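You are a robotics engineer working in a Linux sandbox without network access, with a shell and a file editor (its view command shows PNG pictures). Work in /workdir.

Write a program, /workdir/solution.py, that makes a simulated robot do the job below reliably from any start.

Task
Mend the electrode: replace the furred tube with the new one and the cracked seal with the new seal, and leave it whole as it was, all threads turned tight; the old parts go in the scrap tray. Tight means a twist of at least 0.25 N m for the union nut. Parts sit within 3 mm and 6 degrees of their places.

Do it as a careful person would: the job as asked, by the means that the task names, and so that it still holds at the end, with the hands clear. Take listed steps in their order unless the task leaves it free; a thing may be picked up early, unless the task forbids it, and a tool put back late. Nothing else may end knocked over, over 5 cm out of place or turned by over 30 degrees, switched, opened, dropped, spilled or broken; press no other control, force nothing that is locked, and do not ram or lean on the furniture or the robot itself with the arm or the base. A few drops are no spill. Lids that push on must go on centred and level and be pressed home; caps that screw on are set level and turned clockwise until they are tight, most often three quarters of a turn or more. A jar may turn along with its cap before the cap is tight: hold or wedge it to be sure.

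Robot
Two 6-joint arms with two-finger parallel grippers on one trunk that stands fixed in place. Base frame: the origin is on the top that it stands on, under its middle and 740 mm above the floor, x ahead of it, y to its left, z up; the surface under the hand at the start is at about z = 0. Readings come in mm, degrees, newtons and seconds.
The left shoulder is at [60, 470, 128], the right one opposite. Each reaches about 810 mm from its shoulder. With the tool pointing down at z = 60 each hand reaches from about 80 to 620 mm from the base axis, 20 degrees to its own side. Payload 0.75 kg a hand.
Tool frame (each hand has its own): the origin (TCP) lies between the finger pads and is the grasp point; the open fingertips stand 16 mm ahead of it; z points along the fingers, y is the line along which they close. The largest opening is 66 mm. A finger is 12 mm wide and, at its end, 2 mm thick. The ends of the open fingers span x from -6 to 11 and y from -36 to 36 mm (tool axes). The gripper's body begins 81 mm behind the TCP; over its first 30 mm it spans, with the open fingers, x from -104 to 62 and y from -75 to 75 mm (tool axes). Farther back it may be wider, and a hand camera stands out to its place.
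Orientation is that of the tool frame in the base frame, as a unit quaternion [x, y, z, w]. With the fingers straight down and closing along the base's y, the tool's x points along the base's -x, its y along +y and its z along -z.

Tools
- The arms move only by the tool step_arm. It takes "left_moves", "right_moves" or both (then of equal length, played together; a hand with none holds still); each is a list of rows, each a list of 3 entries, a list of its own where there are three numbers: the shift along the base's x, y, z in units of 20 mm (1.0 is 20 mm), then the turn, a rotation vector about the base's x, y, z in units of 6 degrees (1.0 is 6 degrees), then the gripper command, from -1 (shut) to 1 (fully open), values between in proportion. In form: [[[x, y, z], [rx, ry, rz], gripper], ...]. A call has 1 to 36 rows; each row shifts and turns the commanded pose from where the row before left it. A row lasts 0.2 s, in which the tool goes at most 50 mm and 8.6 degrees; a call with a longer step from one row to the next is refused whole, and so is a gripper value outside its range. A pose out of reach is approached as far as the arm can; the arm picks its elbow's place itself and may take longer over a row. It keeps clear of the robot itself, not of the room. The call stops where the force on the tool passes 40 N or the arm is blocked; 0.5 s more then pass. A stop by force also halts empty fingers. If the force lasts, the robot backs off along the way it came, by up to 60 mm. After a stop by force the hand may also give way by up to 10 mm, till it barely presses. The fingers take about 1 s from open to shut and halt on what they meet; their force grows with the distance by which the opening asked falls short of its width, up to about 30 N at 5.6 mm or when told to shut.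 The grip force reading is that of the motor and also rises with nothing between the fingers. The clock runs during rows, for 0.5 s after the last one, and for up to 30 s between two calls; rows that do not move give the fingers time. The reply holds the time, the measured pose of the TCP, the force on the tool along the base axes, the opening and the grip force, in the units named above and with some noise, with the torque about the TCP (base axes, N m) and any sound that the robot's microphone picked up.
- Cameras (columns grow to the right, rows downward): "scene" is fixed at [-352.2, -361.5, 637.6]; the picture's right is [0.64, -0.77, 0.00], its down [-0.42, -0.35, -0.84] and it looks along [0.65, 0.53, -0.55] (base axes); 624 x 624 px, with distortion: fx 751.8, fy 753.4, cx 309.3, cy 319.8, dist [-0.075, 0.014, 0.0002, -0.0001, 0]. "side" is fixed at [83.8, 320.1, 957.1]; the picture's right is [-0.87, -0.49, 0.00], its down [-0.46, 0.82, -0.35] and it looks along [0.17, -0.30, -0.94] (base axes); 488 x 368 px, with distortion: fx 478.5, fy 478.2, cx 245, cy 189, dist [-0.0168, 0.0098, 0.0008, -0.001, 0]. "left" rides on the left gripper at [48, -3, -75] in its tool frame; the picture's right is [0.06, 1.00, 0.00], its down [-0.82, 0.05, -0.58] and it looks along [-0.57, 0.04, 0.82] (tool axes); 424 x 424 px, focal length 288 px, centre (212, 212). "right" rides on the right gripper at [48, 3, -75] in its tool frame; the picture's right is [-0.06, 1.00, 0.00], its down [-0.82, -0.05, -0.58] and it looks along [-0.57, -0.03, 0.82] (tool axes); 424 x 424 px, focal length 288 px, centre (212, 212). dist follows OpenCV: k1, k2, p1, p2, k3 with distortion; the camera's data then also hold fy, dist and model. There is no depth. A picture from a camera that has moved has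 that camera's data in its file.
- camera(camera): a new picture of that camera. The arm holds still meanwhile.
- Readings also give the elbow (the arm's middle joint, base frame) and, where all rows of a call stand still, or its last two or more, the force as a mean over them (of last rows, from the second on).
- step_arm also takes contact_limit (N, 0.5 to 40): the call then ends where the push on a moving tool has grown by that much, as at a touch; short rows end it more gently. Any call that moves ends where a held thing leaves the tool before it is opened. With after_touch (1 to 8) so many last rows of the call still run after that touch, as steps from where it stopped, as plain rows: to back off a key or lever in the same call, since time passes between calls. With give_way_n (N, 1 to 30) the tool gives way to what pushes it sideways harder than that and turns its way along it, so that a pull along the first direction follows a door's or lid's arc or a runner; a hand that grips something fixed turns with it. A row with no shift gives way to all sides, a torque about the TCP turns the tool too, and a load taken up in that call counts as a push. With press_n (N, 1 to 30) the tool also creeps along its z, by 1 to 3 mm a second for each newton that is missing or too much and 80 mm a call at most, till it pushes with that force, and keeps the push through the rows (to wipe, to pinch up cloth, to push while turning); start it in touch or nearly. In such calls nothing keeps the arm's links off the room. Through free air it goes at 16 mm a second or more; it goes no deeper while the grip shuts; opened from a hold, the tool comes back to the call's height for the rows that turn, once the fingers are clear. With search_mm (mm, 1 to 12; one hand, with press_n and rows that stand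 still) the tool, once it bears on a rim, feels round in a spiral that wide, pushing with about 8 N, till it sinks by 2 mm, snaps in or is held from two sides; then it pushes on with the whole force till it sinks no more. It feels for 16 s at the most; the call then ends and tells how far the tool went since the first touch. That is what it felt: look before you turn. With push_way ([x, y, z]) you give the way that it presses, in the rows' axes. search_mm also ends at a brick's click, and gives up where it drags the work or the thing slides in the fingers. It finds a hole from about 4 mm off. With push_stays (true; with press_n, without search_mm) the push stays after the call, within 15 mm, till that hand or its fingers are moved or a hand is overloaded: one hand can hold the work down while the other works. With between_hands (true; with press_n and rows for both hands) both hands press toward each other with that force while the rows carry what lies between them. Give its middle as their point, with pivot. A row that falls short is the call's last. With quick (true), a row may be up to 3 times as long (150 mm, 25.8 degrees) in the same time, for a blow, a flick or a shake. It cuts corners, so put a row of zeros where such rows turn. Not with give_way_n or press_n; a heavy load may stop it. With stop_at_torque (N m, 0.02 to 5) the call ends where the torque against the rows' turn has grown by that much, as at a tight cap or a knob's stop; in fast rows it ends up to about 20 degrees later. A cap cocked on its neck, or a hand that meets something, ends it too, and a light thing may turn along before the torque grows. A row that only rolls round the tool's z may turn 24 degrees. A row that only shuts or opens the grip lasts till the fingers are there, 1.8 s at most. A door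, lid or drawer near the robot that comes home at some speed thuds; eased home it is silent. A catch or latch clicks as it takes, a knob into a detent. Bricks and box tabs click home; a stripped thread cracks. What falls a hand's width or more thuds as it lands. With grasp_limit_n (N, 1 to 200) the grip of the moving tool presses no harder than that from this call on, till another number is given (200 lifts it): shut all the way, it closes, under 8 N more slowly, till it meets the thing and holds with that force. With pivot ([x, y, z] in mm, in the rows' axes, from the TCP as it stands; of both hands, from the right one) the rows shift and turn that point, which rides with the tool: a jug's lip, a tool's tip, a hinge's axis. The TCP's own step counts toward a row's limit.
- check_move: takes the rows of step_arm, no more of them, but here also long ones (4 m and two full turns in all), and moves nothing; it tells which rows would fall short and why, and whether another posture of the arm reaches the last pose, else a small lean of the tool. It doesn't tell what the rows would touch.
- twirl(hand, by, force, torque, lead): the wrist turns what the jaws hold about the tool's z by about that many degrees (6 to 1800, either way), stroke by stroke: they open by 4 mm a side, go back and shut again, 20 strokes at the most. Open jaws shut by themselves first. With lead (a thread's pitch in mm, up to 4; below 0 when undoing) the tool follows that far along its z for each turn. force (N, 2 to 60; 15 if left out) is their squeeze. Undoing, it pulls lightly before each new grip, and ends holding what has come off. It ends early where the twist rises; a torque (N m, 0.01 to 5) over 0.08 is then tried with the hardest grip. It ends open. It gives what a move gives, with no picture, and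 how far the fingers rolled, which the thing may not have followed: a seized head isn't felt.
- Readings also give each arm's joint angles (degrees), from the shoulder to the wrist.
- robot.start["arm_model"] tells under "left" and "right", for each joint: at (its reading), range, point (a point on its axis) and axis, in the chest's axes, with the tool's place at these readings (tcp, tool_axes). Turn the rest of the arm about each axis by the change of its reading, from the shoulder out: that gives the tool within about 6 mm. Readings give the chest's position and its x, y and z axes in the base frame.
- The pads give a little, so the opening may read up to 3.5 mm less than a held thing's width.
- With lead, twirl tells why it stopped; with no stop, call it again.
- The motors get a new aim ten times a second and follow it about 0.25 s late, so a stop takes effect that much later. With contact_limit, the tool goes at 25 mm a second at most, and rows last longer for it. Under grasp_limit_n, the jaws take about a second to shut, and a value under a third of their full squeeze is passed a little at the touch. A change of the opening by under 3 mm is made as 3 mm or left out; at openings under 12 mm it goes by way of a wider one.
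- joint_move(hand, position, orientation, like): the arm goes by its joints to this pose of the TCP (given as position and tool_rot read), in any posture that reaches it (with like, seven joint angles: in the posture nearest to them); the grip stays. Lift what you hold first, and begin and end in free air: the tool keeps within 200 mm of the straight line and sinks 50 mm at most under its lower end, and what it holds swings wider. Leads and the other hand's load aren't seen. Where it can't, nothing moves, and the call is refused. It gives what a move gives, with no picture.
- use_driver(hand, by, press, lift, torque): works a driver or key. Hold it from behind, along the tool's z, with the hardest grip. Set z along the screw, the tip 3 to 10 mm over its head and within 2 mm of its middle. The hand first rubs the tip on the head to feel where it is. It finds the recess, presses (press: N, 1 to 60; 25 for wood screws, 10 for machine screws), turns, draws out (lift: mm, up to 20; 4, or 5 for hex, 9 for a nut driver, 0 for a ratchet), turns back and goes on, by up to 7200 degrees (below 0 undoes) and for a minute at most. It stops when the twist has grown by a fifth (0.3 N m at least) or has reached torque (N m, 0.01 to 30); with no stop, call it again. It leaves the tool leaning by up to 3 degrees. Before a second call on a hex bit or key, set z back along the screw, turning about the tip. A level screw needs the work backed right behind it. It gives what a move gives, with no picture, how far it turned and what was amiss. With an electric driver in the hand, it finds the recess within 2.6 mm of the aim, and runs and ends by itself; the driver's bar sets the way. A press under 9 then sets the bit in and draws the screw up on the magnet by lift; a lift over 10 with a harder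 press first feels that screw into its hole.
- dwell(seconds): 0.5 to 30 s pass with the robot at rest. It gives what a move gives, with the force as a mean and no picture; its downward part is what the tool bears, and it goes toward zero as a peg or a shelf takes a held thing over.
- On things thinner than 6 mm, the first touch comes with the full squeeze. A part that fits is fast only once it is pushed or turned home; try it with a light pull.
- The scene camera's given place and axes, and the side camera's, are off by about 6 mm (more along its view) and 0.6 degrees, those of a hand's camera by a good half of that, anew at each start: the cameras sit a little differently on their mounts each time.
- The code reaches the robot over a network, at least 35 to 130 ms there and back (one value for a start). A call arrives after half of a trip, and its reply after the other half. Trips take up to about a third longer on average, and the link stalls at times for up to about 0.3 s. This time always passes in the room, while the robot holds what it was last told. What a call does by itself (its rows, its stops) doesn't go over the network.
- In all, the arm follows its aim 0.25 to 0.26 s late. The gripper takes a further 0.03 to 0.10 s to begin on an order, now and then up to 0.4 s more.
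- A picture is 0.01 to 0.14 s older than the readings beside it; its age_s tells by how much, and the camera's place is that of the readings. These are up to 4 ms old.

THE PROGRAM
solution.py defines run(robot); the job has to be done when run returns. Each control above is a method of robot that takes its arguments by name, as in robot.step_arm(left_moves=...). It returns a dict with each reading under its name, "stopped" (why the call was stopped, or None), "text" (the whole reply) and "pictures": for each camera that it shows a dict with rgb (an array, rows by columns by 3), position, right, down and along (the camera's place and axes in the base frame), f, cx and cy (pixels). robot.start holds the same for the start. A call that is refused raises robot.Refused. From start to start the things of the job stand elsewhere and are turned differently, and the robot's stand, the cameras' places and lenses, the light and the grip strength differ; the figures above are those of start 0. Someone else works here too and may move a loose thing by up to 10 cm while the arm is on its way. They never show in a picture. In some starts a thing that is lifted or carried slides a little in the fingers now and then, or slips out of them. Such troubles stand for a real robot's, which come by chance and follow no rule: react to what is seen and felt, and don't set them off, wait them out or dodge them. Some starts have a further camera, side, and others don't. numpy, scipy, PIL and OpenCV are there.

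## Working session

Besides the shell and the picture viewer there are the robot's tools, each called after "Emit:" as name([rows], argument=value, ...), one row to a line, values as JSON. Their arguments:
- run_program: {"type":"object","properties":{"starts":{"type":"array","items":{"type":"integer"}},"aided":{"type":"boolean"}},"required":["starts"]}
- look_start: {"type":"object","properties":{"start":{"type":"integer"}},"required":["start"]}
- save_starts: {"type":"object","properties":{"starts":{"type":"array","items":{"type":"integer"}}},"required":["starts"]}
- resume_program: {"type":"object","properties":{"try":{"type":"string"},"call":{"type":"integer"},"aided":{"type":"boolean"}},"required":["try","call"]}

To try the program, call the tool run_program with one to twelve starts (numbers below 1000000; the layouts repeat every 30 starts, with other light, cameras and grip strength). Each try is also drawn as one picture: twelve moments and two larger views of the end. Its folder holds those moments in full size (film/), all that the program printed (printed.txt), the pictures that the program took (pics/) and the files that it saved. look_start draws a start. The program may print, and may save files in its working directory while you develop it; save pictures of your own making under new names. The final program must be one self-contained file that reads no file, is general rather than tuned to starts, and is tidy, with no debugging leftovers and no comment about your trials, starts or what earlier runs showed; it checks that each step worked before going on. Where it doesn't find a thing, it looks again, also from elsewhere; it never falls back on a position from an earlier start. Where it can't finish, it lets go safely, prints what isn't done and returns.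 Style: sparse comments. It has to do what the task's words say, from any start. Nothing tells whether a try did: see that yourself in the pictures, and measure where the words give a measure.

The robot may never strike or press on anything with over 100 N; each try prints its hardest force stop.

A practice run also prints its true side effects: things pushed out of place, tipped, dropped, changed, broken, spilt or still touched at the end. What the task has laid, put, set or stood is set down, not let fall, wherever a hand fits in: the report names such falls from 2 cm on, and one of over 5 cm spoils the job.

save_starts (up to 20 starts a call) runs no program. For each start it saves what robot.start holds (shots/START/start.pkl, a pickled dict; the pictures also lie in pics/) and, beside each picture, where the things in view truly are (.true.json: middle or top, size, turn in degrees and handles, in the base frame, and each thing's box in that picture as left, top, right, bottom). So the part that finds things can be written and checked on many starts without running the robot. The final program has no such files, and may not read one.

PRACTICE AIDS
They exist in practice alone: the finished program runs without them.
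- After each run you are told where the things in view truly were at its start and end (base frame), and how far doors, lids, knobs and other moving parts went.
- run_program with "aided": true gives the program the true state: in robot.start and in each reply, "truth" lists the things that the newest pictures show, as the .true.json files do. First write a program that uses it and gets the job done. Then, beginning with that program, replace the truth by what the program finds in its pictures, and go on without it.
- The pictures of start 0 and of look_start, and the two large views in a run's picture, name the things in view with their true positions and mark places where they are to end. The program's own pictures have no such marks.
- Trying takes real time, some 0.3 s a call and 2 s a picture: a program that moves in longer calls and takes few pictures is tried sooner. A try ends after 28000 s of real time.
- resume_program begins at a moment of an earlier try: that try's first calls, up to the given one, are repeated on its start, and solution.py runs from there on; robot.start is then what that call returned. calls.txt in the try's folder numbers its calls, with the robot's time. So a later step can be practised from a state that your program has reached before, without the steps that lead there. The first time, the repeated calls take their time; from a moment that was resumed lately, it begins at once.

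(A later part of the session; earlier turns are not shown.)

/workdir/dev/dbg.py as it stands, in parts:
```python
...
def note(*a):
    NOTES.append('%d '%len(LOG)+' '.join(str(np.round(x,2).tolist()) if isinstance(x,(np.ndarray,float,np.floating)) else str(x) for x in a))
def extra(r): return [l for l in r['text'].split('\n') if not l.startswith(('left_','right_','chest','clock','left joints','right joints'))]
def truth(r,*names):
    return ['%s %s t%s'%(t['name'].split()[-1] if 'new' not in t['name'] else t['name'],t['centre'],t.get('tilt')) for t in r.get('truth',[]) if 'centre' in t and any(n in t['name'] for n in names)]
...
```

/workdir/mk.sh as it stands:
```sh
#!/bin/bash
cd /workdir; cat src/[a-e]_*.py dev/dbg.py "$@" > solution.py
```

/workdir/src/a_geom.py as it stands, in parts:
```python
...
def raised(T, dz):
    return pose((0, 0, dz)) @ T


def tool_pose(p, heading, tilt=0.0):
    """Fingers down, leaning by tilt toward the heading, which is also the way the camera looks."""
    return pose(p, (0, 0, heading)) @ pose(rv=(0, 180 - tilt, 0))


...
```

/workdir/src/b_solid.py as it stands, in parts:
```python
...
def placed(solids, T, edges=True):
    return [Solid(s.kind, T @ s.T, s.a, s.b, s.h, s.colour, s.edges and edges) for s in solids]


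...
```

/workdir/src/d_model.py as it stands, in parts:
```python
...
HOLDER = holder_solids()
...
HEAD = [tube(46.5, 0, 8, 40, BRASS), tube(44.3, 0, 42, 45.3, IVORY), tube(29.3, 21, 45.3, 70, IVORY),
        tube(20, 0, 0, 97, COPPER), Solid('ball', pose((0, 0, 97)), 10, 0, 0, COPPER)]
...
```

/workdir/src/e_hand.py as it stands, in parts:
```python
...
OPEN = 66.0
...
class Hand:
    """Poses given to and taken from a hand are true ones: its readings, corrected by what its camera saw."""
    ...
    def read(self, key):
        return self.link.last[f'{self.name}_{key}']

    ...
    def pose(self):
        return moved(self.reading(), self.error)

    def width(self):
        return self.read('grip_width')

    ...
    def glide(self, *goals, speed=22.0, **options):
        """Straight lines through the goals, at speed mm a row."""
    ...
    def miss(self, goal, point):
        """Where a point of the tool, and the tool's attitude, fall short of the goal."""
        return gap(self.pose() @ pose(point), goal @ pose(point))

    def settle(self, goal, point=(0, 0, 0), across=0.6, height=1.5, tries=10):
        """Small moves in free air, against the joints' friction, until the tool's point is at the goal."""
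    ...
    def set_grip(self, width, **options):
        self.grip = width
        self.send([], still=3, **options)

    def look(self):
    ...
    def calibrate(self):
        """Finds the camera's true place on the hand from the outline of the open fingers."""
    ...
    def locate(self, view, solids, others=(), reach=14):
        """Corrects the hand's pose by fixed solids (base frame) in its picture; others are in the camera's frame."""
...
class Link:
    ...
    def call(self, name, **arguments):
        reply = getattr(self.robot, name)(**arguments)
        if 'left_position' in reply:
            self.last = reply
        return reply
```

```bash
cd /workdir; cat src/c_view.py src/d_model.py
```

```text
# ---------------------------------------------------------------- fitting solids to a picture

# Hue counts for more than brightness, which shading changes.
HUE = 2.2 * np.eye(3) - 1.2 / 3


class View:
    def __init__(self, picture):
        rgb = np.ascontiguousarray(picture['rgb'])
        self.K = np.array([[picture['f'], 0, picture['cx'] - 0.5],
                           [0, picture.get('fy', picture['f']), picture['cy'] - 0.5], [0, 0, 1]])
        if 'dist' in picture:
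            rgb = cv2.undistort(rgb, self.K, np.array(picture['dist'], float))
        self.rgb = rgb
        self.img = cv2.GaussianBlur(rgb.astype(np.float32), (0, 0), 0.6)
        axes = np.array([picture['right'], picture['down'], picture['along']]).T
        self.T = pose(picture['position'], Rot.from_matrix(axes).as_rotvec(degrees=True))
        self.blind = np.zeros(rgb.shape[:2], bool)

    def pixels(self, P):
        q = P @ self.K.T
        return q[..., :2] / np.maximum(q[..., 2:], 1e-3)

    def rays(self, uv):
        return unit(np.c_[uv, np.ones(len(uv))] @ np.linalg.inv(self.K).T)

    def normals(self, P, tangents):
        return unit(self.pixels(P + 0.1 * tangents) - self.pixels(P))[:, ::-1] * [1, -1]

    def shows(self, P):
        uv = self.pixels(P)
        ok = (P[:, 2] > 10) & (uv > 3).all(1) & (uv < np.array(self.blind.shape[::-1]) - 4).all(1)
        ok[ok] = ~self.blind[uv[ok, 1].astype(int), uv[ok, 0].astype(int)]
        return ok

    def sample(self, uv):
        uv = uv.astype(np.float32)
        return cv2.remap(self.img, uv[..., 0], uv[..., 1], cv2.INTER_LINEAR, borderMode=cv2.BORDER_REPLICATE)

    def edges(self, solids, others=(), step=2.5):
        """Visible edge points of solids in the camera's frame, their image normals and expected contrast."""
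        parts = [s.outline(step) for s in solids if s.edges]
        P, tangents = np.vstack([p for p, _ in parts]), np.vstack([t for _, t in parts])
        keep = self.shows(P)
        P, uv, n = P[keep], self.pixels(P[keep]), self.normals(P[keep], tangents[keep])
        everything = list(solids) + list(others)
        depth, colour, which = cast(everything, self.rays(np.vstack([uv + k * n for k in (-1.6, -0.3, 0.3, 1.6)])))
        depth, which = depth.reshape(4, -1)[1:3], which.reshape(4, -1)
        tone = np.log(colour.reshape(4, -1, 3) + 15) @ HUE
        change, far = tone[2] - tone[1], np.linalg.norm(P, axis=1)
        size = np.linalg.norm(change, axis=1)
        ok = (np.abs(depth - far).min(0) < 3.5) & (depth.min(0) > far - 5) & (size > 0.15)
        ok &= np.linalg.norm(tone[3] - tone[0] - change, axis=1) < 0.75 * size
        ok &= np.array([s.edges for s in everything] + [True])[which].all(0)
        return P[ok], n[ok], unit(change[ok])

    def response(self, uv, n, change, reach):
        s = np.arange(-reach - 1, reach + 1.01, 0.5)
        profile = self.sample(uv[:, None] + s[None, :, None] * n[:, None])
        level = cv2.blur(profile, (9, 1))[:, 2:-2] + 15
        rise = ((profile[:, 4:] - profile[:, :-4]) / level) @ HUE
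        along = np.einsum('nsc,nc->ns', rise, change)
        slope = np.einsum('nsc,nc->ns', profile[:, 3:-1] - profile[:, 1:-3], change @ HUE / level.mean(1))
        return s[2:-2], along * np.clip(along / (np.linalg.norm(rise, axis=2) + 1e-6), 0, 1), slope

    def match(self, uv, n, change, reach):
        """For each edge point, the way along its normal to the picture's edge, and a weight."""
        s, strength, slope = self.response(uv, n, change, reach)
        peak = np.zeros_like(strength)
        top = (slope[:, 1:-1] >= slope[:, :-2]) & (slope[:, 1:-1] > slope[:, 2:])
        peak[:, 1:-1] = top * np.tanh(strength[:, 1:-1] / 0.35) * np.exp(-0.5 * (s[1:-1] / reach) ** 2)
        i, k = np.arange(len(uv)), np.clip(peak.argmax(1), 1, len(s) - 2)
        a, b, c = slope[i, k - 1], slope[i, k], slope[i, k + 1]
        shift = s[k] + 0.25 * np.clip((c - a) / np.maximum(2 * b - a - c, 1e-6), -1, 1)
        return shift, (peak[i, k] > 0.1) * np.clip(strength[i, k] / 0.2, 0, 1)

    def slide(self, P, n, change, reach):
        """Turn about the camera that best lays the edge points on the picture's edges."""
        uv = self.pixels(P)
        s, strength, _ = self.response(uv, n, change, int(reach * 1.5) + 10)
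        strength = cv2.dilate(np.tanh(np.maximum(strength, 0) / 0.3), np.ones((1, 5)))
        strength -= cv2.blur(strength, (31, 1))
        grid = np.arange(-reach, reach + 1, 2.0)
        shifts = np.stack(np.meshgrid(grid, grid), -1).reshape(-1, 2)
        index = np.clip(np.rint((shifts @ n.T - s[0]) * 2).astype(int), 0, len(s) - 1)
        best = shifts[strength[np.arange(len(uv)), index].mean(1).argmax()]
        return pose(rv=np.degrees(np.cross(*self.rays(uv.mean(0) + np.array([[0, 0], best])))))

    def fit(self, T, edges_at, sigma, frame=None, reach=0):
        """Refines the pose T (camera frame) of a thing whose edges are edges_at(T).

        sigma tells how far it may shift and turn along the axes of frame (the camera's if left out).
        Returns the pose, the share of edge points that lie on edges of the picture, and their number.
        """
        first, frame = T, np.eye(4) if frame is None else frame
        stiffness = np.diag(np.array(sigma, float) ** -2)
        for r in (reach, reach // 2) if reach > 8 else ():
            P, n, change = edges_at(T)
            if len(P) >= 10:
                T = self.slide(P, n, change, r) @ T
        for r in (7, 5, 4, 3, 2.5, 2):
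            P, n, change = edges_at(T)
            if len(P) < 10:
                return first, 0.0, 0
            shift, weight = self.match(self.pixels(P), n, change, r)
            goal, local = self.pixels(P) + shift[:, None] * n, apply(inv(T), P)
            for _ in range(3):
                P = apply(T, local)
                uv = self.pixels(P)
                error = ((goal - uv) * n).sum(1)
                g = np.c_[n * self.K[0, 0], -((uv - self.K[:2, 2]) * n).sum(1)] / P[:, 2:] @ frame[:3, :3]
                J = np.c_[g, np.radians(np.cross(apply(inv(frame), P), g))]
                w = weight / (1 + (error / (0.2 * r)) ** 2)
                off = gap(np.eye(4), inv(frame) @ T @ inv(first) @ frame)
                x = np.linalg.solve(J.T @ (J * w[:, None]) + stiffness, J.T @ (w * error) - stiffness @ off)
                T = frame @ pose(x[:3], x[3:]) @ inv(frame) @ T
        good = (weight > 0.3) & (np.abs(error) < 1)
        return T, float(good.mean()), int(good.sum())

    def fit_solids(self, T, solids, others, sigma, frame=None, reach=0, step=2.5):
        return self.fit(T, lambda X: self.edges(placed(solids, X), others, step), sigma, frame, reach)


# ---------------------------------------------------------------- the things of the job

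def holder_solids():
    solids = [box(0, 0, 68, 96, 0, 25.6, BLUE), box(0, 0, 40, 40, 0, 29.5, ORANGE),
              tube(39.5, 0, 29.5, 72, COPPER)]
    solids += [tube(9.5, 0, 25.6, 30.2, SCREW, x, y) for x in (24, -24) for y in (38, -38)]
    for turn, colour in ((-90, AZURE), (90, RED)):
        nipple = [tube(9.7, 0, 34, 40.5, colour), tube(10, 0, 19, 34, GOLD, edges=False)]
        solids += placed(nipple, pose((0, 0, 48.4), (turn, 0, 0)))
    return solids


def plate_solids(middle, length, socket, rails):
    solids = [box(0, middle, 51.8, length, 0, 5.8, BLACK), tube(19.8, 10, 5.8, 25.3, BLACK, y=socket)]
    solids += [box(0, rails + y, 33.7, 6, 5.8, 14, BLACK) for y in (8, -8)]
    return solids + [tube(6.8, 0, 5.8, 9, SCREW, -19 * k, middle + k * (length / 2 - 6.9)) for k in (1, -1)]


HOLDER = holder_solids()
STAND = plate_solids(-28, 111.8, 0, -50)
REST = plate_solids(-42, 139.8, -44, -84) + [tube(31.7, 22, 5.8, 25.3, BLACK)]
HEAD = [tube(46.5, 0, 8, 40, BRASS), tube(44.3, 0, 42, 45.3, IVORY), tube(29.3, 21, 45.3, 70, IVORY),
        tube(20, 0, 0, 97, COPPER), Solid('ball', pose((0, 0, 97)), 10, 0, 0, COPPER)]
NEW_TUBE = [tube(9, 5.5, 0, 85, WHITE)]
NEW_SEAL = [tube(35, 25, 0, 6, GREEN)]
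```

```bash
cd /workdir; cat src/e_hand.py dev/dbg.py dev/e4.py dev/lib.py
```

```text
# ---------------------------------------------------------------- an arm with its hand and camera

JOINTS = [0, 1, 3, 4, 5, 6]
OPEN = 66.0
# A fully open finger's outline as its camera sees it, and the rest of its bulk (tool frame).
FINGER = np.array([[13.8, 47.8, -13.3], [8.4, 33.2, 16.3], [-1.6, 32.9, 15.5], [-20.2, 38.0, -36.7]])
FINGER_ROOT = np.array([[16, 53, -22], [20, 110, -30], [10, 110, -60], [-30, 38, -60], [14, 33, -40]])
# How much error (mm squared) a move of each joint is expected to leave.
JOINT_COST = np.array([0.08, 0.8, 0.25, 0.03, 0.05, 0.02])


class Hand:
    """Poses given to and taken from a hand are true ones: its readings, corrected by what its camera saw."""

    def __init__(self, link, name):
        self.link, self.name = link, name
        start = link.last
        model, chest = start['arm_model'][name], np.array(start['chest position'])
        self.zero = np.array(model['at'])[JOINTS]
        self.range = np.array(model['range'])[JOINTS]
        self.points = np.array(model['point'])[JOINTS] + chest
        self.axes = unit(np.array(model['axis'])[JOINTS])
        self.home = pose(np.array(model['tcp']) + chest,
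                         Rot.from_matrix(np.array(model['tool_axes']).T).as_rotvec(degrees=True))
        self.shoulder = self.points[1]
        self.span = norm(self.points[2] - self.points[1]) + norm(self.points[4] - self.points[2])
        self.wrist = apply(inv(self.home), self.points[4])
        self.command = self.reading()
        self.grip = OPEN
        self.friction = np.array([0.25, 1.0, 0.45, 0.18, 0.3, 0.15])
        self.bias = np.array([0, -0.3, -0.2, 0, -0.25, 0])
        self.way = np.zeros(6)
        self.error = np.zeros(6)
        self.mount = inv(self.reading()) @ View(start['pictures'][name]).T

    def read(self, key):
        return self.link.last[f'{self.name}_{key}']

    def reading(self):
        return pose(self.read('position'), Rot.from_quat(self.read('tool_rot')).as_rotvec(degrees=True))

    def pose(self):
        return moved(self.reading(), self.error)

    def width(self):
        return self.read('grip_width')

    def forward(self, q):
        T, axes, points = np.eye(4), [], []
        for axis, point, angle in zip(self.axes, self.points, q - self.zero):
            axes.append(T[:3, :3] @ axis)
            points.append(apply(T, point))
            turn = pose(rv=axis * angle)
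            turn[:3, 3] = point - turn[:3, :3] @ point
            T = T @ turn
        T = T @ self.home
        return T, np.vstack([np.radians(np.cross(axes, T[:3, 3] - np.array(points))).T, np.array(axes).T])

    def joints(self, T, q=None):
        q = np.array(self.read('joint angles'))[JOINTS] if q is None else q
        for _ in range(25):
            now, J = self.forward(q)
            step = gap(now, T)
            if np.abs(step).max() < 0.005:
                break
            q = q + np.clip(np.linalg.solve(J.T @ J + 1e-4 * np.eye(6), J.T @ step), -15, 15)
        return q

    def spare_reach(self, T):
        return self.span - norm(apply(T, self.wrist) - self.shoulder)

    def outward(self, p):
        return bearing(np.asarray(p)[:2] - self.shoulder[:2])

    def send(self, aims, still=0, **options):
        """Plays the commanded poses as rows; returns why the call was stopped, if it was."""
        rows, grip = [], float(np.clip(2 * self.grip / OPEN - 1, -1, 1))
        for aim in aims:
            step = gap(self.command, aim)
            parts = int(max(norm(step[:3]) / 45, norm(step[3:]) / 8.2)) + 1
            rows += [[(step[:3] / parts / 20).tolist(), (step[3:] / parts / 6).tolist(), grip]] * parts
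            self.command = aim
        rows += [[[0, 0, 0], [0, 0, 0], grip]] * still
        for i in range(0, len(rows), 36):
            reply = self.link.call('step_arm', **{f'{self.name}_moves': rows[i:i + 36]}, **options)
            if reply['stopped'] or 'out of reach' in reply['text']:
                self.command = self.reading()
                return reply['stopped'] or 'out of reach'
        return None

    def aim(self, q, way):
        """The command that brings the joints to q when they get there moving the given ways."""
        return self.forward(q + self.bias + self.friction * way)[0]

    def glide(self, *goals, speed=22.0, **options):
        """Straight lines through the goals, at speed mm a row."""
        now = self.reading()
        q, aims = self.joints(now), []
        for goal in goals:
            step = gap(now, moved(goal, -self.error))
            n = int(max(norm(step[:3]) / speed, norm(step[3:]) / 6.5)) + 1
            for k in range(1, n + 1):
                last, q = q, self.joints(moved(now, step * k / n), q)
                self.way = np.tanh((q - last) * n / 0.3)
                aims.append(self.aim(q, self.way))
            now = moved(now, step)
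        return self.send(aims, **options)

    def miss(self, goal, point):
        """Where a point of the tool, and the tool's attitude, fall short of the goal."""
        return gap(self.pose() @ pose(point), goal @ pose(point))

    def settle(self, goal, point=(0, 0, 0), across=0.6, height=1.5, tries=10):
        """Small moves in free air, against the joints' friction, until the tool's point is at the goal."""
        scale = np.array([1, 1, across / height, 0.7, 0.7, 0.25])
        for _ in range(tries):
            miss = self.miss(goal, point)
            if norm(miss[:2]) < across and abs(miss[2]) < height and norm(miss[3:5]) < 1.2:
                return True
            q = self.joints(self.reading())
            T, J = self.forward(q)
            J[:3] += np.radians(np.cross(J[3:].T, T[:3, :3] @ np.array(point, float))).T
            step = self.fewest_joints(J * scale[:, None], miss * scale)
            way = np.sign(step)
            stopped = self.send([self.aim(q + step, way)])
            if stopped:
                return False
            short = np.clip(q + step - self.joints(self.reading()), -0.6, 0.6) * np.abs(way)
            turned = way * self.way < 0
            self.friction = np.clip(self.friction + 0.15 * short * way * turned, 0.05, 1.6)
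            self.bias += short * np.where(turned, 0.3, 0.5)
            self.way = np.where(way != 0, way, self.way)
        return False

    @staticmethod
    def fewest_joints(J, miss):
        best, least = np.zeros(6), np.inf
        for used in map(np.array, itertools.product((False, True), repeat=6)):
            if used.any():
                step = np.zeros(6)
                step[used] = np.linalg.solve(J[:, used].T @ J[:, used] + 0.01 * np.eye(used.sum()), J[:, used].T @ miss)
                cost = norm(miss - J @ step) ** 2 + JOINT_COST[used].sum()
                if cost < least:
                    best, least = step, cost
        return best

    def set_grip(self, width, **options):
        self.grip = width
        self.send([], still=3, **options)

    def look(self):
        view = View(self.link.call('camera', camera=self.name)['pictures'][self.name])
        view.reading = self.reading()
        blind = np.zeros(view.blind.shape, np.uint8)
        for side in (-1, 1):
            bulk = apply(inv(self.mount), self.finger(np.vstack([FINGER, FINGER_ROOT]), side))
            cv2.fillConvexPoly(blind, cv2.convexHull(view.pixels(bulk).astype(np.int32)), 1)
        view.blind = cv2.dilate(blind, np.ones((9, 9))) > 0
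        return view

    def finger(self, points, side):
        return (points + [0, (self.width() - OPEN) / 2, 0]) * [1, side, 1]

    def calibrate(self):
        """Finds the camera's true place on the hand from the outline of the open fingers."""
        view = self.look()
        given = inv(view.T) @ view.reading
        view.blind[:] = False
        points, tangents = [], []
        for side, (i, n) in itertools.product((-1, 1), ((0, 16), (1, 8), (2, 22))):
            a, b = self.finger(FINGER[i:i + 2], side)
            points.append(a + np.linspace(0.1, 0.9, n)[:, None] * (b - a))
            tangents.append(np.tile(unit(b - a) * -side, (n, 1)))
        points, tangents = np.vstack(points), np.vstack(tangents)

        def edges_at(T):
            P, D = apply(T, points), tangents @ T[:3, :3].T
            keep = view.shows(P)
            return P[keep], view.normals(P[keep], D[keep]), np.tile(unit(np.ones(3)), (keep.sum(), 1))

        fits = [view.fit(pose((0, 0, along)) @ given, edges_at, (4, 4, 6, 0.25, 0.25, 0.25), reach=24)
                for along in (0, -4, 4, -8, 8, -12, 12)]
        T, share, _ = max(fits, key=lambda f: round(f[1], 1))
        if share > 0.6:
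            self.mount = inv(T)
        return share > 0.6

    def camera(self, view):
        return moved(view.reading, self.error) @ self.mount

    def locate(self, view, solids, others=(), reach=14):
        """Corrects the hand's pose by fixed solids (base frame) in its picture; others are in the camera's frame."""
        T, share, count = view.fit_solids(inv(self.camera(view)), solids, others, (6, 6, 6, 2, 2, 2), reach=reach)
        if share < 0.5 or count < 50:
            return False
        self.error = gap(view.reading, inv(T) @ inv(self.mount))
        return True


class Link:
    def __init__(self, robot):
        self.robot, self.last = robot, robot.start

    def call(self, name, **arguments):
        reply = getattr(self.robot, name)(**arguments)
        if 'left_position' in reply:
            self.last = reply
        return reply


import pickle as _pk, os as _os, traceback as _tb
LOG=[]; NOTES=[]
_call=Link.call
def _logged(self,name,**kw):
    r=_call(self,name,**kw)
    d=dict(r); LOG.append((name,kw,d))
    if r.get('stopped'): note('STOP',name,r['stopped'])
    return r
Link.call=_logged
def note(*a):
    NOTES.append('%d '%len(LOG)+' '.join(str(np.round(x,2).tolist()) if isinstance(x,(np.ndarray,float,np.floating)) else str(x) for x in a))
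def extra(r): return [l for l in r['text'].split('\n') if not l.startswith(('left_','right_','chest','clock','left joints','right joints'))]
def truth(r,*names):
    return ['%s %s t%s'%(t['name'].split()[-1] if 'new' not in t['name'] else t['name'],t['centre'],t.get('tilt')) for t in r.get('truth',[]) if 'centre' in t and any(n in t['name'] for n in names)]
def draw(view, solids, others=(), scale=2, crop=(0,0,424,300)):
    P,n,ch=view.edges(solids,others)
    im=cv2.resize((255*(view.rgb/255.)**0.75).astype(np.uint8),None,fx=scale,fy=scale,interpolation=cv2.INTER_CUBIC)
    if len(P):
        uv=view.pixels(P); sh,w=view.match(uv,n,ch,2)
        for p,s_,w_ in zip((uv+0.5)*scale-0.5,sh,w):
            cv2.circle(im,(int(p[0]*16),int(p[1]*16)),14,(255,255,0) if w_>0.3 and abs(s_)<1 else (255,0,255),-1,cv2.LINE_AA,4)
    if crop: im=im[crop[1]*scale:crop[3]*scale,crop[0]*scale:crop[2]*scale]
    return np.ascontiguousarray(im[...,::-1])
_fs=View.fit_solids
DRAW=True
def _fit_solids(self,T,solids,others,*a,**k):
    r=_fs(self,T,solids,others,*a,**k)
    if DRAW:
        _fit_solids.n+=1
        im=draw(self,placed(solids,r[0]),others,crop=(0,0,424,300) if self.rgb.shape[0]==424 else None)
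        cv2.putText(im,'%d %.2f %d'%(len(LOG),r[1],r[2]),(5,30),0,0.9,(0,255,255),2)
        cv2.imwrite('fit_%04d_%03d.jpg'%(len(LOG),_fit_solids.n),im)
    return r
_fit_solids.n=0
View.fit_solids=_fit_solids
def wrapped(f):
    def run(robot):
        try: f(robot)
        except Exception: note(_tb.format_exc()); print(_tb.format_exc()[-600:])
        finally:
            _pk.dump([('start',{},robot.start)]+LOG,open('log.pkl','wb')); open('notes.txt','w').write('\n'.join(NOTES)+'\n')
    return run
@wrapped
def run(robot):
    link=Link(robot); L=Hand(link,'left'); R=Hand(link,'right')
    H=pose((210,100,0))
    R.glide(tool_pose((260,-330,280),30))
    W=placed(HOLDER,H)+placed(HEAD,raised(H,66))
    L.glide(tool_pose((210,100,240),-68),still=2)
    note(L.calibrate())
    note(L.locate(L.look(),W,reach=36),L.error)
    def at(z): return tool_pose((210,100,z),-68)
    L.glide(at(200)); L.settle(at(200)); note(L.locate(L.look(),W),L.error)
    L.glide(at(135),speed=12); note(L.miss(at(135),(0,0,0))); L.settle(at(135)); note(L.locate(L.look(),W),L.error)
    L.glide(at(102),speed=8);  note(L.miss(at(102),(0,0,0))); L.settle(at(102)); note(L.locate(L.look(),W),L.error)
    L.set_grip(0); note(L.width(),L.read('grasp_force'),L.miss(at(102),(0,0,0)))
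    link.call('camera',camera='scene')
    for k in range(4):
        r=link.call('twirl',hand='left',by=-360,force=30,lead=-2)
        note(extra(r),L.width(),L.miss(at(102),(0,0,0)),truth(r,'nut','guard','shank','ring'))
        link.call('camera',camera='scene')
        if L.width()<49: break
    L.look()
import glob,pickle,sys,os
for _f in sorted(glob.glob('/workdir/src/*.py')): exec(compile(open(_f).read(),_f,'exec'))
exec(open('/workdir/dev/dbg.py').read())
View.fit_solids=_fs
def tile(ims, cols, out='/workdir/v/m.png'):
    h = max(i.shape[0] for i in ims); w = max(i.shape[1] for i in ims)
    cols = min(cols, len(ims))
    W = np.zeros((h * ((len(ims) + cols - 1) // cols), w * cols, 3), np.uint8)
    for k, i in enumerate(ims): W[k // cols * h:k // cols * h + i.shape[0], k % cols * w:k % cols * w + i.shape[1]] = i
    cv2.imwrite(out, W)
def load(run): return pickle.load(open(glob.glob('/workdir/runs/%s*/log.pkl'%run)[0],'rb'))
def fmask(v):
    m=np.zeros((424,424),np.uint8)
    cv2.fillPoly(m,[np.array([(0,190),(135,130),(140,190),(65,424),(0,424)]),np.array([(424,175),(285,130),(280,195),(360,424),(424,424)])],1)
    v.blind=m>0
```

View /workdir/start0/pics/000_scene.png

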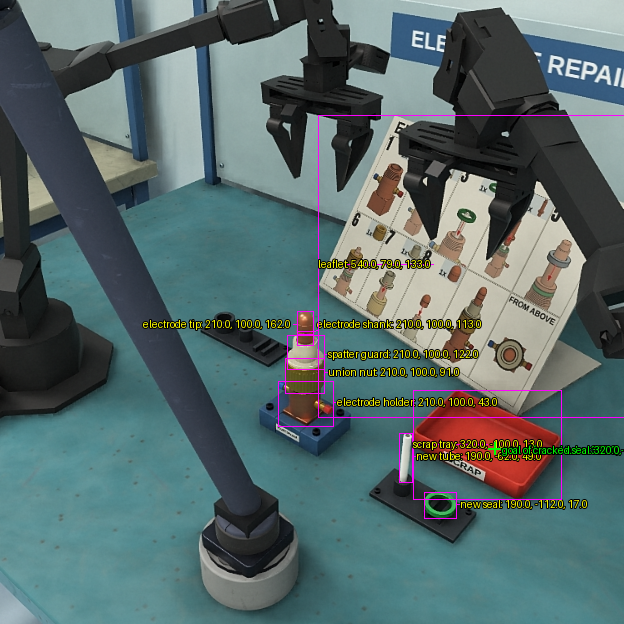

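```bash
cd /workdir; ls runs/007_start0 runs/007_start0/pics runs/007_start0/film; cat runs/007_start0/calls.txt | cut -c1-150; cat runs/007_start0/notes.txt; cat shots/0/pics/000_scene.true.json | head -150 | tr -d ' \n' | cut -c1-3000
```

```text
runs/007_start0:
calls.txt
film
film.png
fit_0004_001.jpg
fit_0014_002.jpg
fit_0018_003.jpg
fit_0027_004.jpg
log.pkl
notes.txt
pics
printed.txt
solution.py

runs/007_start0/film:
00_0s.png
01_6s.png
02_17s.png
03_23s.png
04_26s.png
05_101s.png
06_173s.png
07_173s.png
08_241s.png
09_241s.png
10_309s.png
11_309s.png

runs/007_start0/pics:
000_left.json
000_left.png
000_right.json
000_right.png
000_scene.json
000_scene.png
000_side.json
000_side.png
004_left.json
004_left.png
005_left.json
005_left.png
016_left.json
016_left.png
021_left.json
021_left.png
031_left.json
031_left.png
033_scene.json
033_scene.png
036_scene.json
036_scene.png
039_scene.json
039_scene.png
042_scene.json
042_scene.png
045_scene.json
045_scene.png
046_left.json
046_left.png
1 3.2 s step_arm
2 6.3 s step_arm
3 6.4 s camera
4 6.5 s camera
5 7.6 s step_arm
6 8.6 s step_arm
7 9.4 s step_arm
8 10.1 s step_arm
9 10.9 s step_arm
10 11.6 s step_arm
11 12.4 s step_arm
12 13.2 s step_arm
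13 13.9 s step_arm
14 14.0 s camera
15 15.9 s step_arm
16 16.6 s step_arm
17 17.4 s step_arm
18 17.4 s camera
19 19.1 s step_arm
20 19.9 s step_arm
21 20.7 s step_arm
22 21.4 s step_arm
23 22.4 s step_arm
24 23.1 s step_arm
25 23.9 s step_arm
26 24.7 s step_arm
27 24.7 s camera
28 26.5 s step_arm
29 26.5 s camera
30 101.0 s twirl
31 101.0 s camera
32 172.7 s twirl
33 172.8 s camera
34 241.3 s twirl
35 241.3 s camera
36 308.6 s twirl
37 308.7 s camera
38 308.8 s camera
3 True
4 True [-3.89, -5.48, 1.73, -2.12, -0.62, -0.83]
14 True [-3.69, -5.48, 1.68, -2.32, -0.59, -0.8]
15 [0.59, -1.42, -1.38, 0.25, 0.18, -0.21]
18 True [-4.25, -5.52, 2.11, -2.41, -0.59, -0.8]
19 [0.95, -2.38, -1.01, 0.22, -0.01, -0.19]
27 True [-4.21, -5.97, 2.07, -2.45, -0.62, -0.84]
28 47.5 30.3 [0.01, 0.27, -0.37, 1.02, 0.34, 0.32]
30 ['fingers rolled: -215.0', 'strokes: 5'] 65.9 [0.01, 0.17, 4.63, -0.18, -2.45, -175.61] ['shank [210.0, 100.0, 113.0] t0', 'guard [210.0, 100.0, 123.0] t0', 'nut [210.0, 100.0, 92.0] t0']
32 ['fingers rolled: -194.0', 'strokes: 4'] 65.9 [-0.49, -1.53, 3.63, -1.4, -2.49, -151.51] ['shank [211.0, 101.0, 113.0] t1', 'guard [211.0, 101.0, 124.0] t0', 'nut [210.0, 100.0, 93.0] t0']
34 ['fingers rolled: -182.0', 'strokes: 4'] 65.5 [-0.49, -0.63, 4.03, -4.52, -1.5, -177.48] ['shank [210.0, 100.0, 113.0] t0', 'guard [210.0, 100.0, 125.0] t0', 'nut [210.0, 100.0, 94.0] t0']
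36 ['fingers rolled: -162.0', 'strokes: 4'] 65.5 [-0.99, 0.27, 4.33, -6.1, -1.54, -178.24] ['shank [209.0, 99.0, 113.0] t1', 'guard [209.0, 99.0, 126.0] t0', 'nut [210.0, 100.0, 95.0] t0']
{"time_s":0.0,"things":[{"name":"newtube","centre":[190.0,-62.0,49.0],"size":[9.0,9.0,85.0],"yaw":-90.0,"tilt":0,"foot_top_z":[6.0,91.0],"box":[399,433,412,482]},{"name":"newseal","centre":[190.0,-112.0,17.0],"size":[35.0,35.0,6.0],"yaw":-90.0,"tilt":0,"foot_top_z":[14.0,20.0],"box":[424,492,456,518]},{"name":"electrodeshank","centre":[210.0,100.0,113.0],"size":[34.0,34.0,94.0],"yaw":-90.0,"tilt":0,"foot_top_z":[66.0,160.0],"box":[297,331,313,345]},{"name":"spatterguard","centre":[210.0,100.0,122.0],"size":[44.0,44.0,28.0],"yaw":-90.0,"tilt":0,"foot_top_z":[108.0,136.0],"box":[287,335,324,369]},{"name":"unionnut","centre":[210.0,100.0,91.0],"size":[48.0,48.0,34.0],"yaw":-90.0,"tilt":0,"foot_top_z":[74.0,108.0],"box":[285,358,324,393]},{"name":"electrodetip","centre":[210.0,100.0,162.0],"size":[20.0,20.0,23.0],"yaw":-90.0,"tilt":0,"foot_top_z":[150.0,173.0],"box":[297,311,313,334]},{"name":"scraptray","top":[320.0,-100.0,4.0],"size":[138.0,98.0],"yaw":-90.0},{"name":"electrodeholder","centre":[210.0,100.0,43.0],"size":[82.0,40.0,85.0],"yaw":-90.0,"tilt":0,"foot_top_z":[0.0,85.0],"box":[278,381,333,426]},{"name":"scraptray","centre":[320.0,-100.0,13.0],"size":[150.0,110.0,25.0],"yaw":-90.0,"tilt":0,"foot_top_z":[0.0,25.0],"box":[413,390,561,499]},{"name":"leaflet","centre":[540.0,79.0,133.0],"size":[420.0,193.0,265.0],"yaw":-103.0,"tilt":0,"foot_top_z":[0.0,265.0],"box":[318,115,628,417]}]}
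```

```bash
cd /workdir; python - <<'E'
import re
p='src/e_hand.py'; s=open(p).read()
s=s.replace('''        rows += [[[0, 0, 0], [0, 0, 0], grip]] * still
        for i in range(0, len(rows), 36):
''','''        return self.play(rows + [[[0, 0, 0], [0, 0, 0], grip]] * still, **options)

    def roll(self, angle, rate=22.0, **options):
        """Turns the last joint alone, clockwise as seen along the fingers."""
        n, grip = int(abs(angle) / rate) + 1, float(np.clip(2 * self.grip / OPEN - 1, -1, 1))
        row = [[0, 0, 0], (self.command[:3, 2] * angle / n / 6).tolist(), grip]
        self.command = self.command @ pose(rv=(0, 0, angle))
        return self.play([row] * n, **options)

    def play(self, rows, **options):
        for i in range(0, len(rows), 36):
''')
open(p,'w').write(s)
E
cat > dev/e5.py <<'E'
@wrapped
def run(robot):
    link=Link(robot); L=Hand(link,'left'); R=Hand(link,'right')
    H=pose((210,100,0))
    R.glide(tool_pose((260,-330,280),30))
    W=placed(HOLDER,H)+placed(HEAD,raised(H,66))
    L.glide(tool_pose((210,100,240),-68),still=2)
    note(L.calibrate())
    note(L.locate(L.look(),W,reach=36),L.error)
    def at(z): return tool_pose((210,100,z),-68)
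    L.glide(at(200)); L.settle(at(200)); note(L.locate(L.look(),W),L.error)
    L.glide(at(135),speed=12); note(L.miss(at(135),(0,0,0))); L.settle(at(135)); note(L.locate(L.look(),W),L.error)
    L.glide(at(108),speed=8);  note(L.miss(at(108),(0,0,0))); L.settle(at(108)); note(L.locate(L.look(),W),L.error)
    def st(tag):
        r=link.last
        note(tag,L.width(),L.miss(at(108),(0,0,0))[:3],np.array(L.read('joint angles')),np.array(L.read('ft_force')),np.array(L.read('torque')),extra(r),truth(r,'nut','guard','shank','ring'))
    st('start')
    for k in range(6):
        j=L.read('joint angles')[6]
        L.grip=OPEN
        note(L.roll(150-j)); st('back')
        L.set_grip(0); st('grip')
        note(L.roll(-300)); st('turned')
        link.call('camera',camera='scene'); st('')
        L.set_grip(OPEN); st('open')
    L.roll(-L.read('joint angles')[6]); L.look()
E
./mk.sh dev/e5.py
```

```text
(no output)
```

Emit:
run_program(starts=[0], aided=true)

```text
start 0: the program ran to its end; ended at 52 s after 50 calls; force stops 0; side effects: none; picture: runs/008_start0/film.png
truly, at the start (base frame, mm): new tube middle [190.0, -62.0, 49.0], turned -90.0 degrees; new seal middle [190.0, -112.0, 17.0], turned -90.0 degrees; electrode shank middle [210.0, 100.0, 113.0], turned -90.0 degrees; spatter guard middle [210.0, 100.0, 122.0], turned -90.0 degrees; union nut middle [210.0, 100.0, 91.0], turned -90.0 degrees; electrode tip middle [210.0, 100.0, 162.0], turned -90.0 degrees; scrap tray top [320.0, -100.0, 4.0], turned -90.0 degrees; electrode holder middle [210.0, 100.0, 43.0], turned -90.0 degrees; scrap tray middle [320.0, -100.0, 13.0], turned -90.0 degrees; leaflet middle [540.0, 79.0, 133.0], turned -103.0 degrees
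truly, at the end (base frame, mm): new tube middle [190.0, -62.0, 49.0], turned -90.0 degrees; new seal middle [190.0, -112.0, 17.0], turned -90.0 degrees; electrode shank middle [210.0, 100.0, 113.0], turned -89.0 degrees; spatter guard middle [210.0, 100.0, 123.0], turned -131.0 degrees; union nut middle [210.0, 100.0, 92.0], turned -130.0 degrees; electrode tip middle [210.0, 100.0, 162.0], turned -89.0 degrees; scrap tray top [320.0, -100.0, 4.0], turned -90.0 degrees; electrode holder middle [210.0, 100.0, 43.0], turned -89.0 degrees; scrap tray middle [320.0, -100.0, 13.0], turned -90.0 degrees; leaflet middle [540.0, 79.0, 133.0], turned -103.0 degrees
```

```bash
cd /workdir; cat runs/008_start0/notes.txt | cut -c1-330
```

```text
3 True
4 True [-3.82, -5.41, 1.94, -2.2, -0.6, -0.87]
11 True [-3.89, -5.41, 1.9, -2.24, -0.61, -0.85]
12 [-1.01, -1.69, -1.6, 0.33, 0.24, 0.16]
15 True [-4.02, -5.7, 1.89, -2.34, -0.67, -0.8]
16 [0.52, -2.3, -1.29, 0.18, 0.33, 0.27]
18 True [-4.19, -5.8, 1.99, -2.39, -0.68, -0.82]
18 start 65.9 [0.19, 0.2, -0.29] [67.3, 11.7, 0.0, 98.6, -0.4, 71.2, -0.1] [4.6, -9.7, 1.8] [0.34, 0.11, -0.02] [] ['shank [210.0, 100.0, 113.0] t0', 'guard [210.0, 100.0, 122.0] t0', 'nut [210.0, 100.0, 91.0] t0']
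19 None
19 back 65.9 [-1.01, -1.8, -6.49] [67.4, 11.6, 0.0, 97.4, -1.1, 73.3, -149.2] [-2.4, 8.4, -2.2] [-0.11, 0.0, 0.03] [] ['shank [210.0, 100.0, 113.0] t0', 'guard [210.0, 100.0, 122.0] t0', 'nut [210.0, 100.0, 91.0] t0']
20 grip 47.2 [0.39, -0.9, -6.59] [67.6, 11.7, 0.0, 97.3, -1.3, 73.3, -149.5] [-2.9, 4.9, -0.4] [0.07, 0.05, 0.03] [] ['shank [210.0, 101.0, 113.0] t0', 'guard [210.0, 101.0, 122.0] t0', 'nut [210.0, 100.0, 91.0] t0']
21 None
21 turned 46.8 [0.29, -1.3, -6.69] [67.9, 10.8, 0.0, 98.5, -1.9, 71.8, 150.1] [-3.6, 9.3, -0.3] [-0.52, -0.24, -0.05] [] ['shank [210.0, 100.0, 113.0] t0', 'guard [210.0, 100.0, 123.0] t0', 'nut [210.0, 100.0, 92.0] t0']
22  46.8 [0.29, -1.3, -6.69] [67.9, 10.8, 0.0, 98.5, -1.9, 71.8, 150.1] [-3.6, 9.3, -0.3] [-0.52, -0.24, -0.05] [] ['shank [210.0, 100.0, 113.0] t0', 'guard [210.0, 100.0, 123.0] t0', 'nut [210.0, 100.0, 92.0] t0']
23 open 65.9 [0.49, -1.2, -6.69] [67.9, 10.9, 0.0, 98.4, -1.9, 71.8, 150.3] [-0.2, 0.8, -0.4] [0.02, -0.07, 0.01] [] ['shank [210.0, 100.0, 113.0] t0', 'guard [210.0, 100.0, 123.0] t0', 'nut [210.0, 100.0, 92.0] t0']
24 None
24 back 65.9 [0.69, -1.8, -6.89] [67.9, 10.9, 0.0, 98.4, -1.9, 72.1, 150.8] [-3.4, 9.6, -2.2] [-0.37, -0.03, 0.02] [] ['shank [210.0, 100.0, 113.0] t0', 'guard [210.0, 100.0, 123.0] t0', 'nut [210.0, 100.0, 92.0] t0']
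25 grip 46.8 [0.09, -1.6, -7.79] [68.0, 10.9, 0.0, 98.2, -2.0, 72.3, 151.1] [-3.7, 7.7, 0.7] [-0.44, -0.09, 0.02] [] ['shank [210.0, 100.0, 113.0] t0', 'guard [210.0, 100.0, 123.0] t0', 'nut [210.0, 100.0, 92.0] t0']
26 out of reach
26 turned 46.8 [0.39, -1.6, -7.89] [67.9, 11.0, 0.0, 98.0, -1.8, 72.6, 174.8] [-5.5, 8.2, -0.2] [-0.22, -0.43, -0.1] ['left hand out of reach, approached as far as the arm can: row 2 (row 2: joint 6 at its end (1 is at the shoulder); short by 1.0 mm and 18.0 degrees)'] ['shank [210.0, 100.0, 113.0] t0', 'guard [210.0, 100.0, 123
27  46.8 [0.39, -1.6, -7.89] [67.9, 11.0, 0.0, 98.0, -1.8, 72.6, 174.8] [-5.5, 8.2, -0.2] [-0.22, -0.43, -0.1] ['left hand out of reach, approached as far as the arm can: row 2 (row 2: joint 6 at its end (1 is at the shoulder); short by 1.0 mm and 18.0 degrees)'] ['shank [210.0, 100.0, 113.0] t0', 'guard [210.0, 100.0, 123.0] t0
28 open 65.9 [0.49, -1.5, -7.89] [67.9, 11.0, 0.0, 98.0, -1.7, 72.6, 174.8] [-1.0, 0.4, -0.6] [0.03, -0.07, -0.02] [] ['shank [210.0, 100.0, 113.0] t0', 'guard [210.0, 100.0, 123.0] t0', 'nut [210.0, 100.0, 92.0] t0']
29 out of reach
29 back 65.9 [0.29, -2.6, -7.89] [67.6, 11.0, 0.0, 98.0, -1.4, 72.9, 175.1] [-3.8, 7.4, -2.8] [-0.36, -0.22, -0.05] ['left hand out of reach, approached as far as the arm can: row 1 (row 1: joint 6 at its end (1 is at the shoulder); short by 4.0 mm and 12.0 degrees)'] ['shank [210.0, 100.0, 113.0] t0', 'guard [210.0, 100.0, 123.
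30 grip 46.8 [0.69, -2.5, -8.09] [67.7, 11.1, 0.0, 97.8, -1.4, 73.2, 175.4] [-3.0, 4.5, 0.0] [-0.11, -0.34, -0.02] [] ['shank [210.0, 100.0, 113.0] t0', 'guard [210.0, 100.0, 123.0] t0', 'nut [210.0, 100.0, 92.0] t0']
31 out of reach
31 turned 46.8 [0.59, -2.5, -8.09] [67.7, 11.1, 0.0, 97.8, -1.4, 73.2, 175.4] [-3.0, 2.6, -1.1] [-0.05, -0.36, -0.09] ['left hand out of reach, approached as far as the arm can: row 1 (row 1: joint 6 at its end (1 is at the shoulder); short by 1.0 mm and 21.0 degrees)'] ['shank [210.0, 100.0, 113.0] t0', 'guard [210.0, 100.0, 12
32  46.8 [0.59, -2.5, -8.09] [67.7, 11.1, 0.0, 97.8, -1.4, 73.2, 175.4] [-3.0, 2.6, -1.1] [-0.05, -0.36, -0.09] ['left hand out of reach, approached as far as the arm can: row 1 (row 1: joint 6 at its end (1 is at the shoulder); short by 1.0 mm and 21.0 degrees)'] ['shank [210.0, 100.0, 113.0] t0', 'guard [210.0, 100.0, 123.0] t
33 open 65.9 [-0.41, -2.9, -8.29] [67.5, 11.1, 0.0, 97.8, -1.3, 73.2, 175.4] [-3.1, 3.5, -1.5] [-0.08, -0.1, -0.06] [] ['shank [210.0, 100.0, 113.0] t0', 'guard [210.0, 100.0, 123.0] t0', 'nut [210.0, 100.0, 92.0] t0']
34 out of reach
34 back 65.9 [-1.41, -3.2, -8.29] [67.3, 11.1, 0.0, 97.7, -1.2, 73.2, 175.4] [-1.5, 1.7, -1.8] [-0.05, -0.08, -0.08] ['left hand out of reach, approached as far as the arm can: row 1 (row 1: joint 6 at its end (1 is at the shoulder); short by 2.0 mm and 12.0 degrees)'] ['shank [210.0, 100.0, 113.0] t0', 'guard [210.0, 100.0, 123
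35 grip 46.8 [0.49, -2.6, -8.09] [67.3, 11.2, 0.0, 97.7, -0.8, 73.2, 175.4] [-6.5, 7.9, 0.3] [-0.39, -0.15, 0.03] [] ['shank [211.0, 100.0, 113.0] t0', 'guard [211.0, 100.0, 123.0] t0', 'nut [210.0, 100.0, 92.0] t0']
36 out of reach
36 turned 46.8 [0.49, -2.6, -8.09] [67.3, 11.2, 0.0, 97.7, -0.8, 73.3, 175.4] [-6.1, 6.9, 0.1] [-0.36, -0.18, -0.08] ['left hand out of reach, approached as far as the arm can: row 1 (row 1: joint 6 at its end (1 is at the shoulder); short by 1.0 mm and 21.0 degrees)'] ['shank [211.0, 100.0, 113.0] t0', 'guard [211.0, 100.0, 123
37  46.8 [0.49, -2.6, -8.09] [67.3, 11.2, 0.0, 97.7, -0.8, 73.3, 175.4] [-6.1, 6.9, 0.1] [-0.36, -0.18, -0.08] ['left hand out of reach, approached as far as the arm can: row 1 (row 1: joint 6 at its end (1 is at the shoulder); short by 1.0 mm and 21.0 degrees)'] ['shank [211.0, 100.0, 113.0] t0', 'guard [211.0, 100.0, 123.0] t0
38 open 65.9 [0.79, -2.5, -8.09] [67.3, 11.2, 0.0, 97.7, -0.7, 73.3, 175.4] [-0.7, 1.2, 0.1] [-0.02, -0.08, -0.02] [] ['shank [210.0, 100.0, 113.0] t0', 'guard [210.0, 100.0, 123.0] t0', 'nut [210.0, 100.0, 92.0] t0']
39 out of reach
39 back 65.9 [0.79, -2.5, -8.09] [67.3, 11.2, 0.0, 97.7, -0.7, 73.3, 175.4] [-1.2, 0.6, -1.4] [-0.03, -0.13, -0.04] ['left hand out of reach, approached as far as the arm can: row 1 (row 1: joint 6 at its end (1 is at the shoulder); short by 4.0 mm and 13.0 degrees)'] ['shank [210.0, 100.0, 113.0] t0', 'guard [210.0, 100.0, 123.
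40 grip 46.8 [0.79, -2.6, -8.09] [67.4, 11.2, 0.0, 97.7, -0.7, 73.3, 175.4] [-0.9, -1.2, 0.7] [0.13, -0.24, 0.03] [] ['shank [210.0, 100.0, 113.0] t0', 'guard [210.0, 100.0, 123.0] t0', 'nut [210.0, 100.0, 92.0] t0']
41 out of reach
41 turned 46.8 [0.69, -2.6, -8.09] [67.4, 11.2, 0.0, 97.7, -0.7, 73.3, 175.3] [-1.5, 0.1, 0.5] [0.09, -0.25, -0.02] ['left hand out of reach, approached as far as the arm can: row 1 (row 1: joint 6 at its end (1 is at the shoulder); short by 1.0 mm and 21.0 degrees)'] ['shank [210.0, 100.0, 113.0] t0', 'guard [210.0, 100.0, 123.
42  46.8 [0.69, -2.6, -8.09] [67.4, 11.2, 0.0, 97.7, -0.7, 73.3, 175.3] [-1.5, 0.1, 0.5] [0.09, -0.25, -0.02] ['left hand out of reach, approached as far as the arm can: row 1 (row 1: joint 6 at its end (1 is at the shoulder); short by 1.0 mm and 21.0 degrees)'] ['shank [210.0, 100.0, 113.0] t0', 'guard [210.0, 100.0, 123.0] t0'
43 open 65.9 [0.89, -2.5, -8.09] [67.3, 11.2, 0.0, 97.7, -0.6, 73.3, 175.4] [-0.9, -0.4, 0.2] [0.01, -0.08, -0.08] [] ['shank [210.0, 100.0, 113.0] t0', 'guard [210.0, 100.0, 123.0] t0', 'nut [210.0, 100.0, 92.0] t0']
44 out of reach
44 back 65.9 [-1.11, -3.1, -8.39] [67.0, 11.2, 0.0, 97.7, -0.5, 73.3, 175.4] [-0.7, 0.8, -0.1] [0.01, -0.09, -0.01] ['left hand out of reach, approached as far as the arm can: row 1 (row 1: joint 6 at its end (1 is at the shoulder); short by 1.0 mm and 12.0 degrees)'] ['shank [210.0, 100.0, 113.0] t0', 'guard [210.0, 100.0, 123.
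45 grip 46.8 [0.39, -2.6, -8.19] [67.1, 11.2, 0.0, 97.7, -0.2, 73.3, 175.3] [-1.3, -0.8, -0.1] [-0.19, -0.07, -0.03] [] ['shank [210.0, 100.0, 113.0] t0', 'guard [211.0, 100.0, 123.0] t0', 'nut [210.0, 100.0, 92.0] t0']
46 out of reach
46 turned 46.8 [0.29, -2.6, -8.19] [67.0, 11.2, 0.0, 97.6, -0.1, 73.3, 175.3] [-2.5, 0.9, -1.1] [0.13, -0.28, -0.03] ['left hand out of reach, approached as far as the arm can: row 1 (row 1: joint 6 at its end (1 is at the shoulder); short by 1.0 mm and 21.0 degrees)'] ['shank [211.0, 100.0, 113.0] t0', 'guard [211.0, 100.0, 123
47  46.8 [0.29, -2.6, -8.19] [67.0, 11.2, 0.0, 97.6, -0.1, 73.3, 175.3] [-2.5, 0.9, -1.1] [0.13, -0.28, -0.03] ['left hand out of reach, approached as far as the arm can: row 1 (row 1: joint 6 at its end (1 is at the shoulder); short by 1.0 mm and 21.0 degrees)'] ['shank [211.0, 100.0, 113.0] t0', 'guard [211.0, 100.0, 123.0] t0
48 open 65.9 [-1.41, -3.4, -8.19] [66.7, 11.2, 0.0, 97.6, 0.0, 73.3, 175.3] [-1.4, 0.9, 0.3] [-0.03, -0.08, -0.02] [] ['shank [210.0, 100.0, 113.0] t0', 'guard [210.0, 100.0, 123.0] t0', 'nut [210.0, 100.0, 92.0] t0']
```

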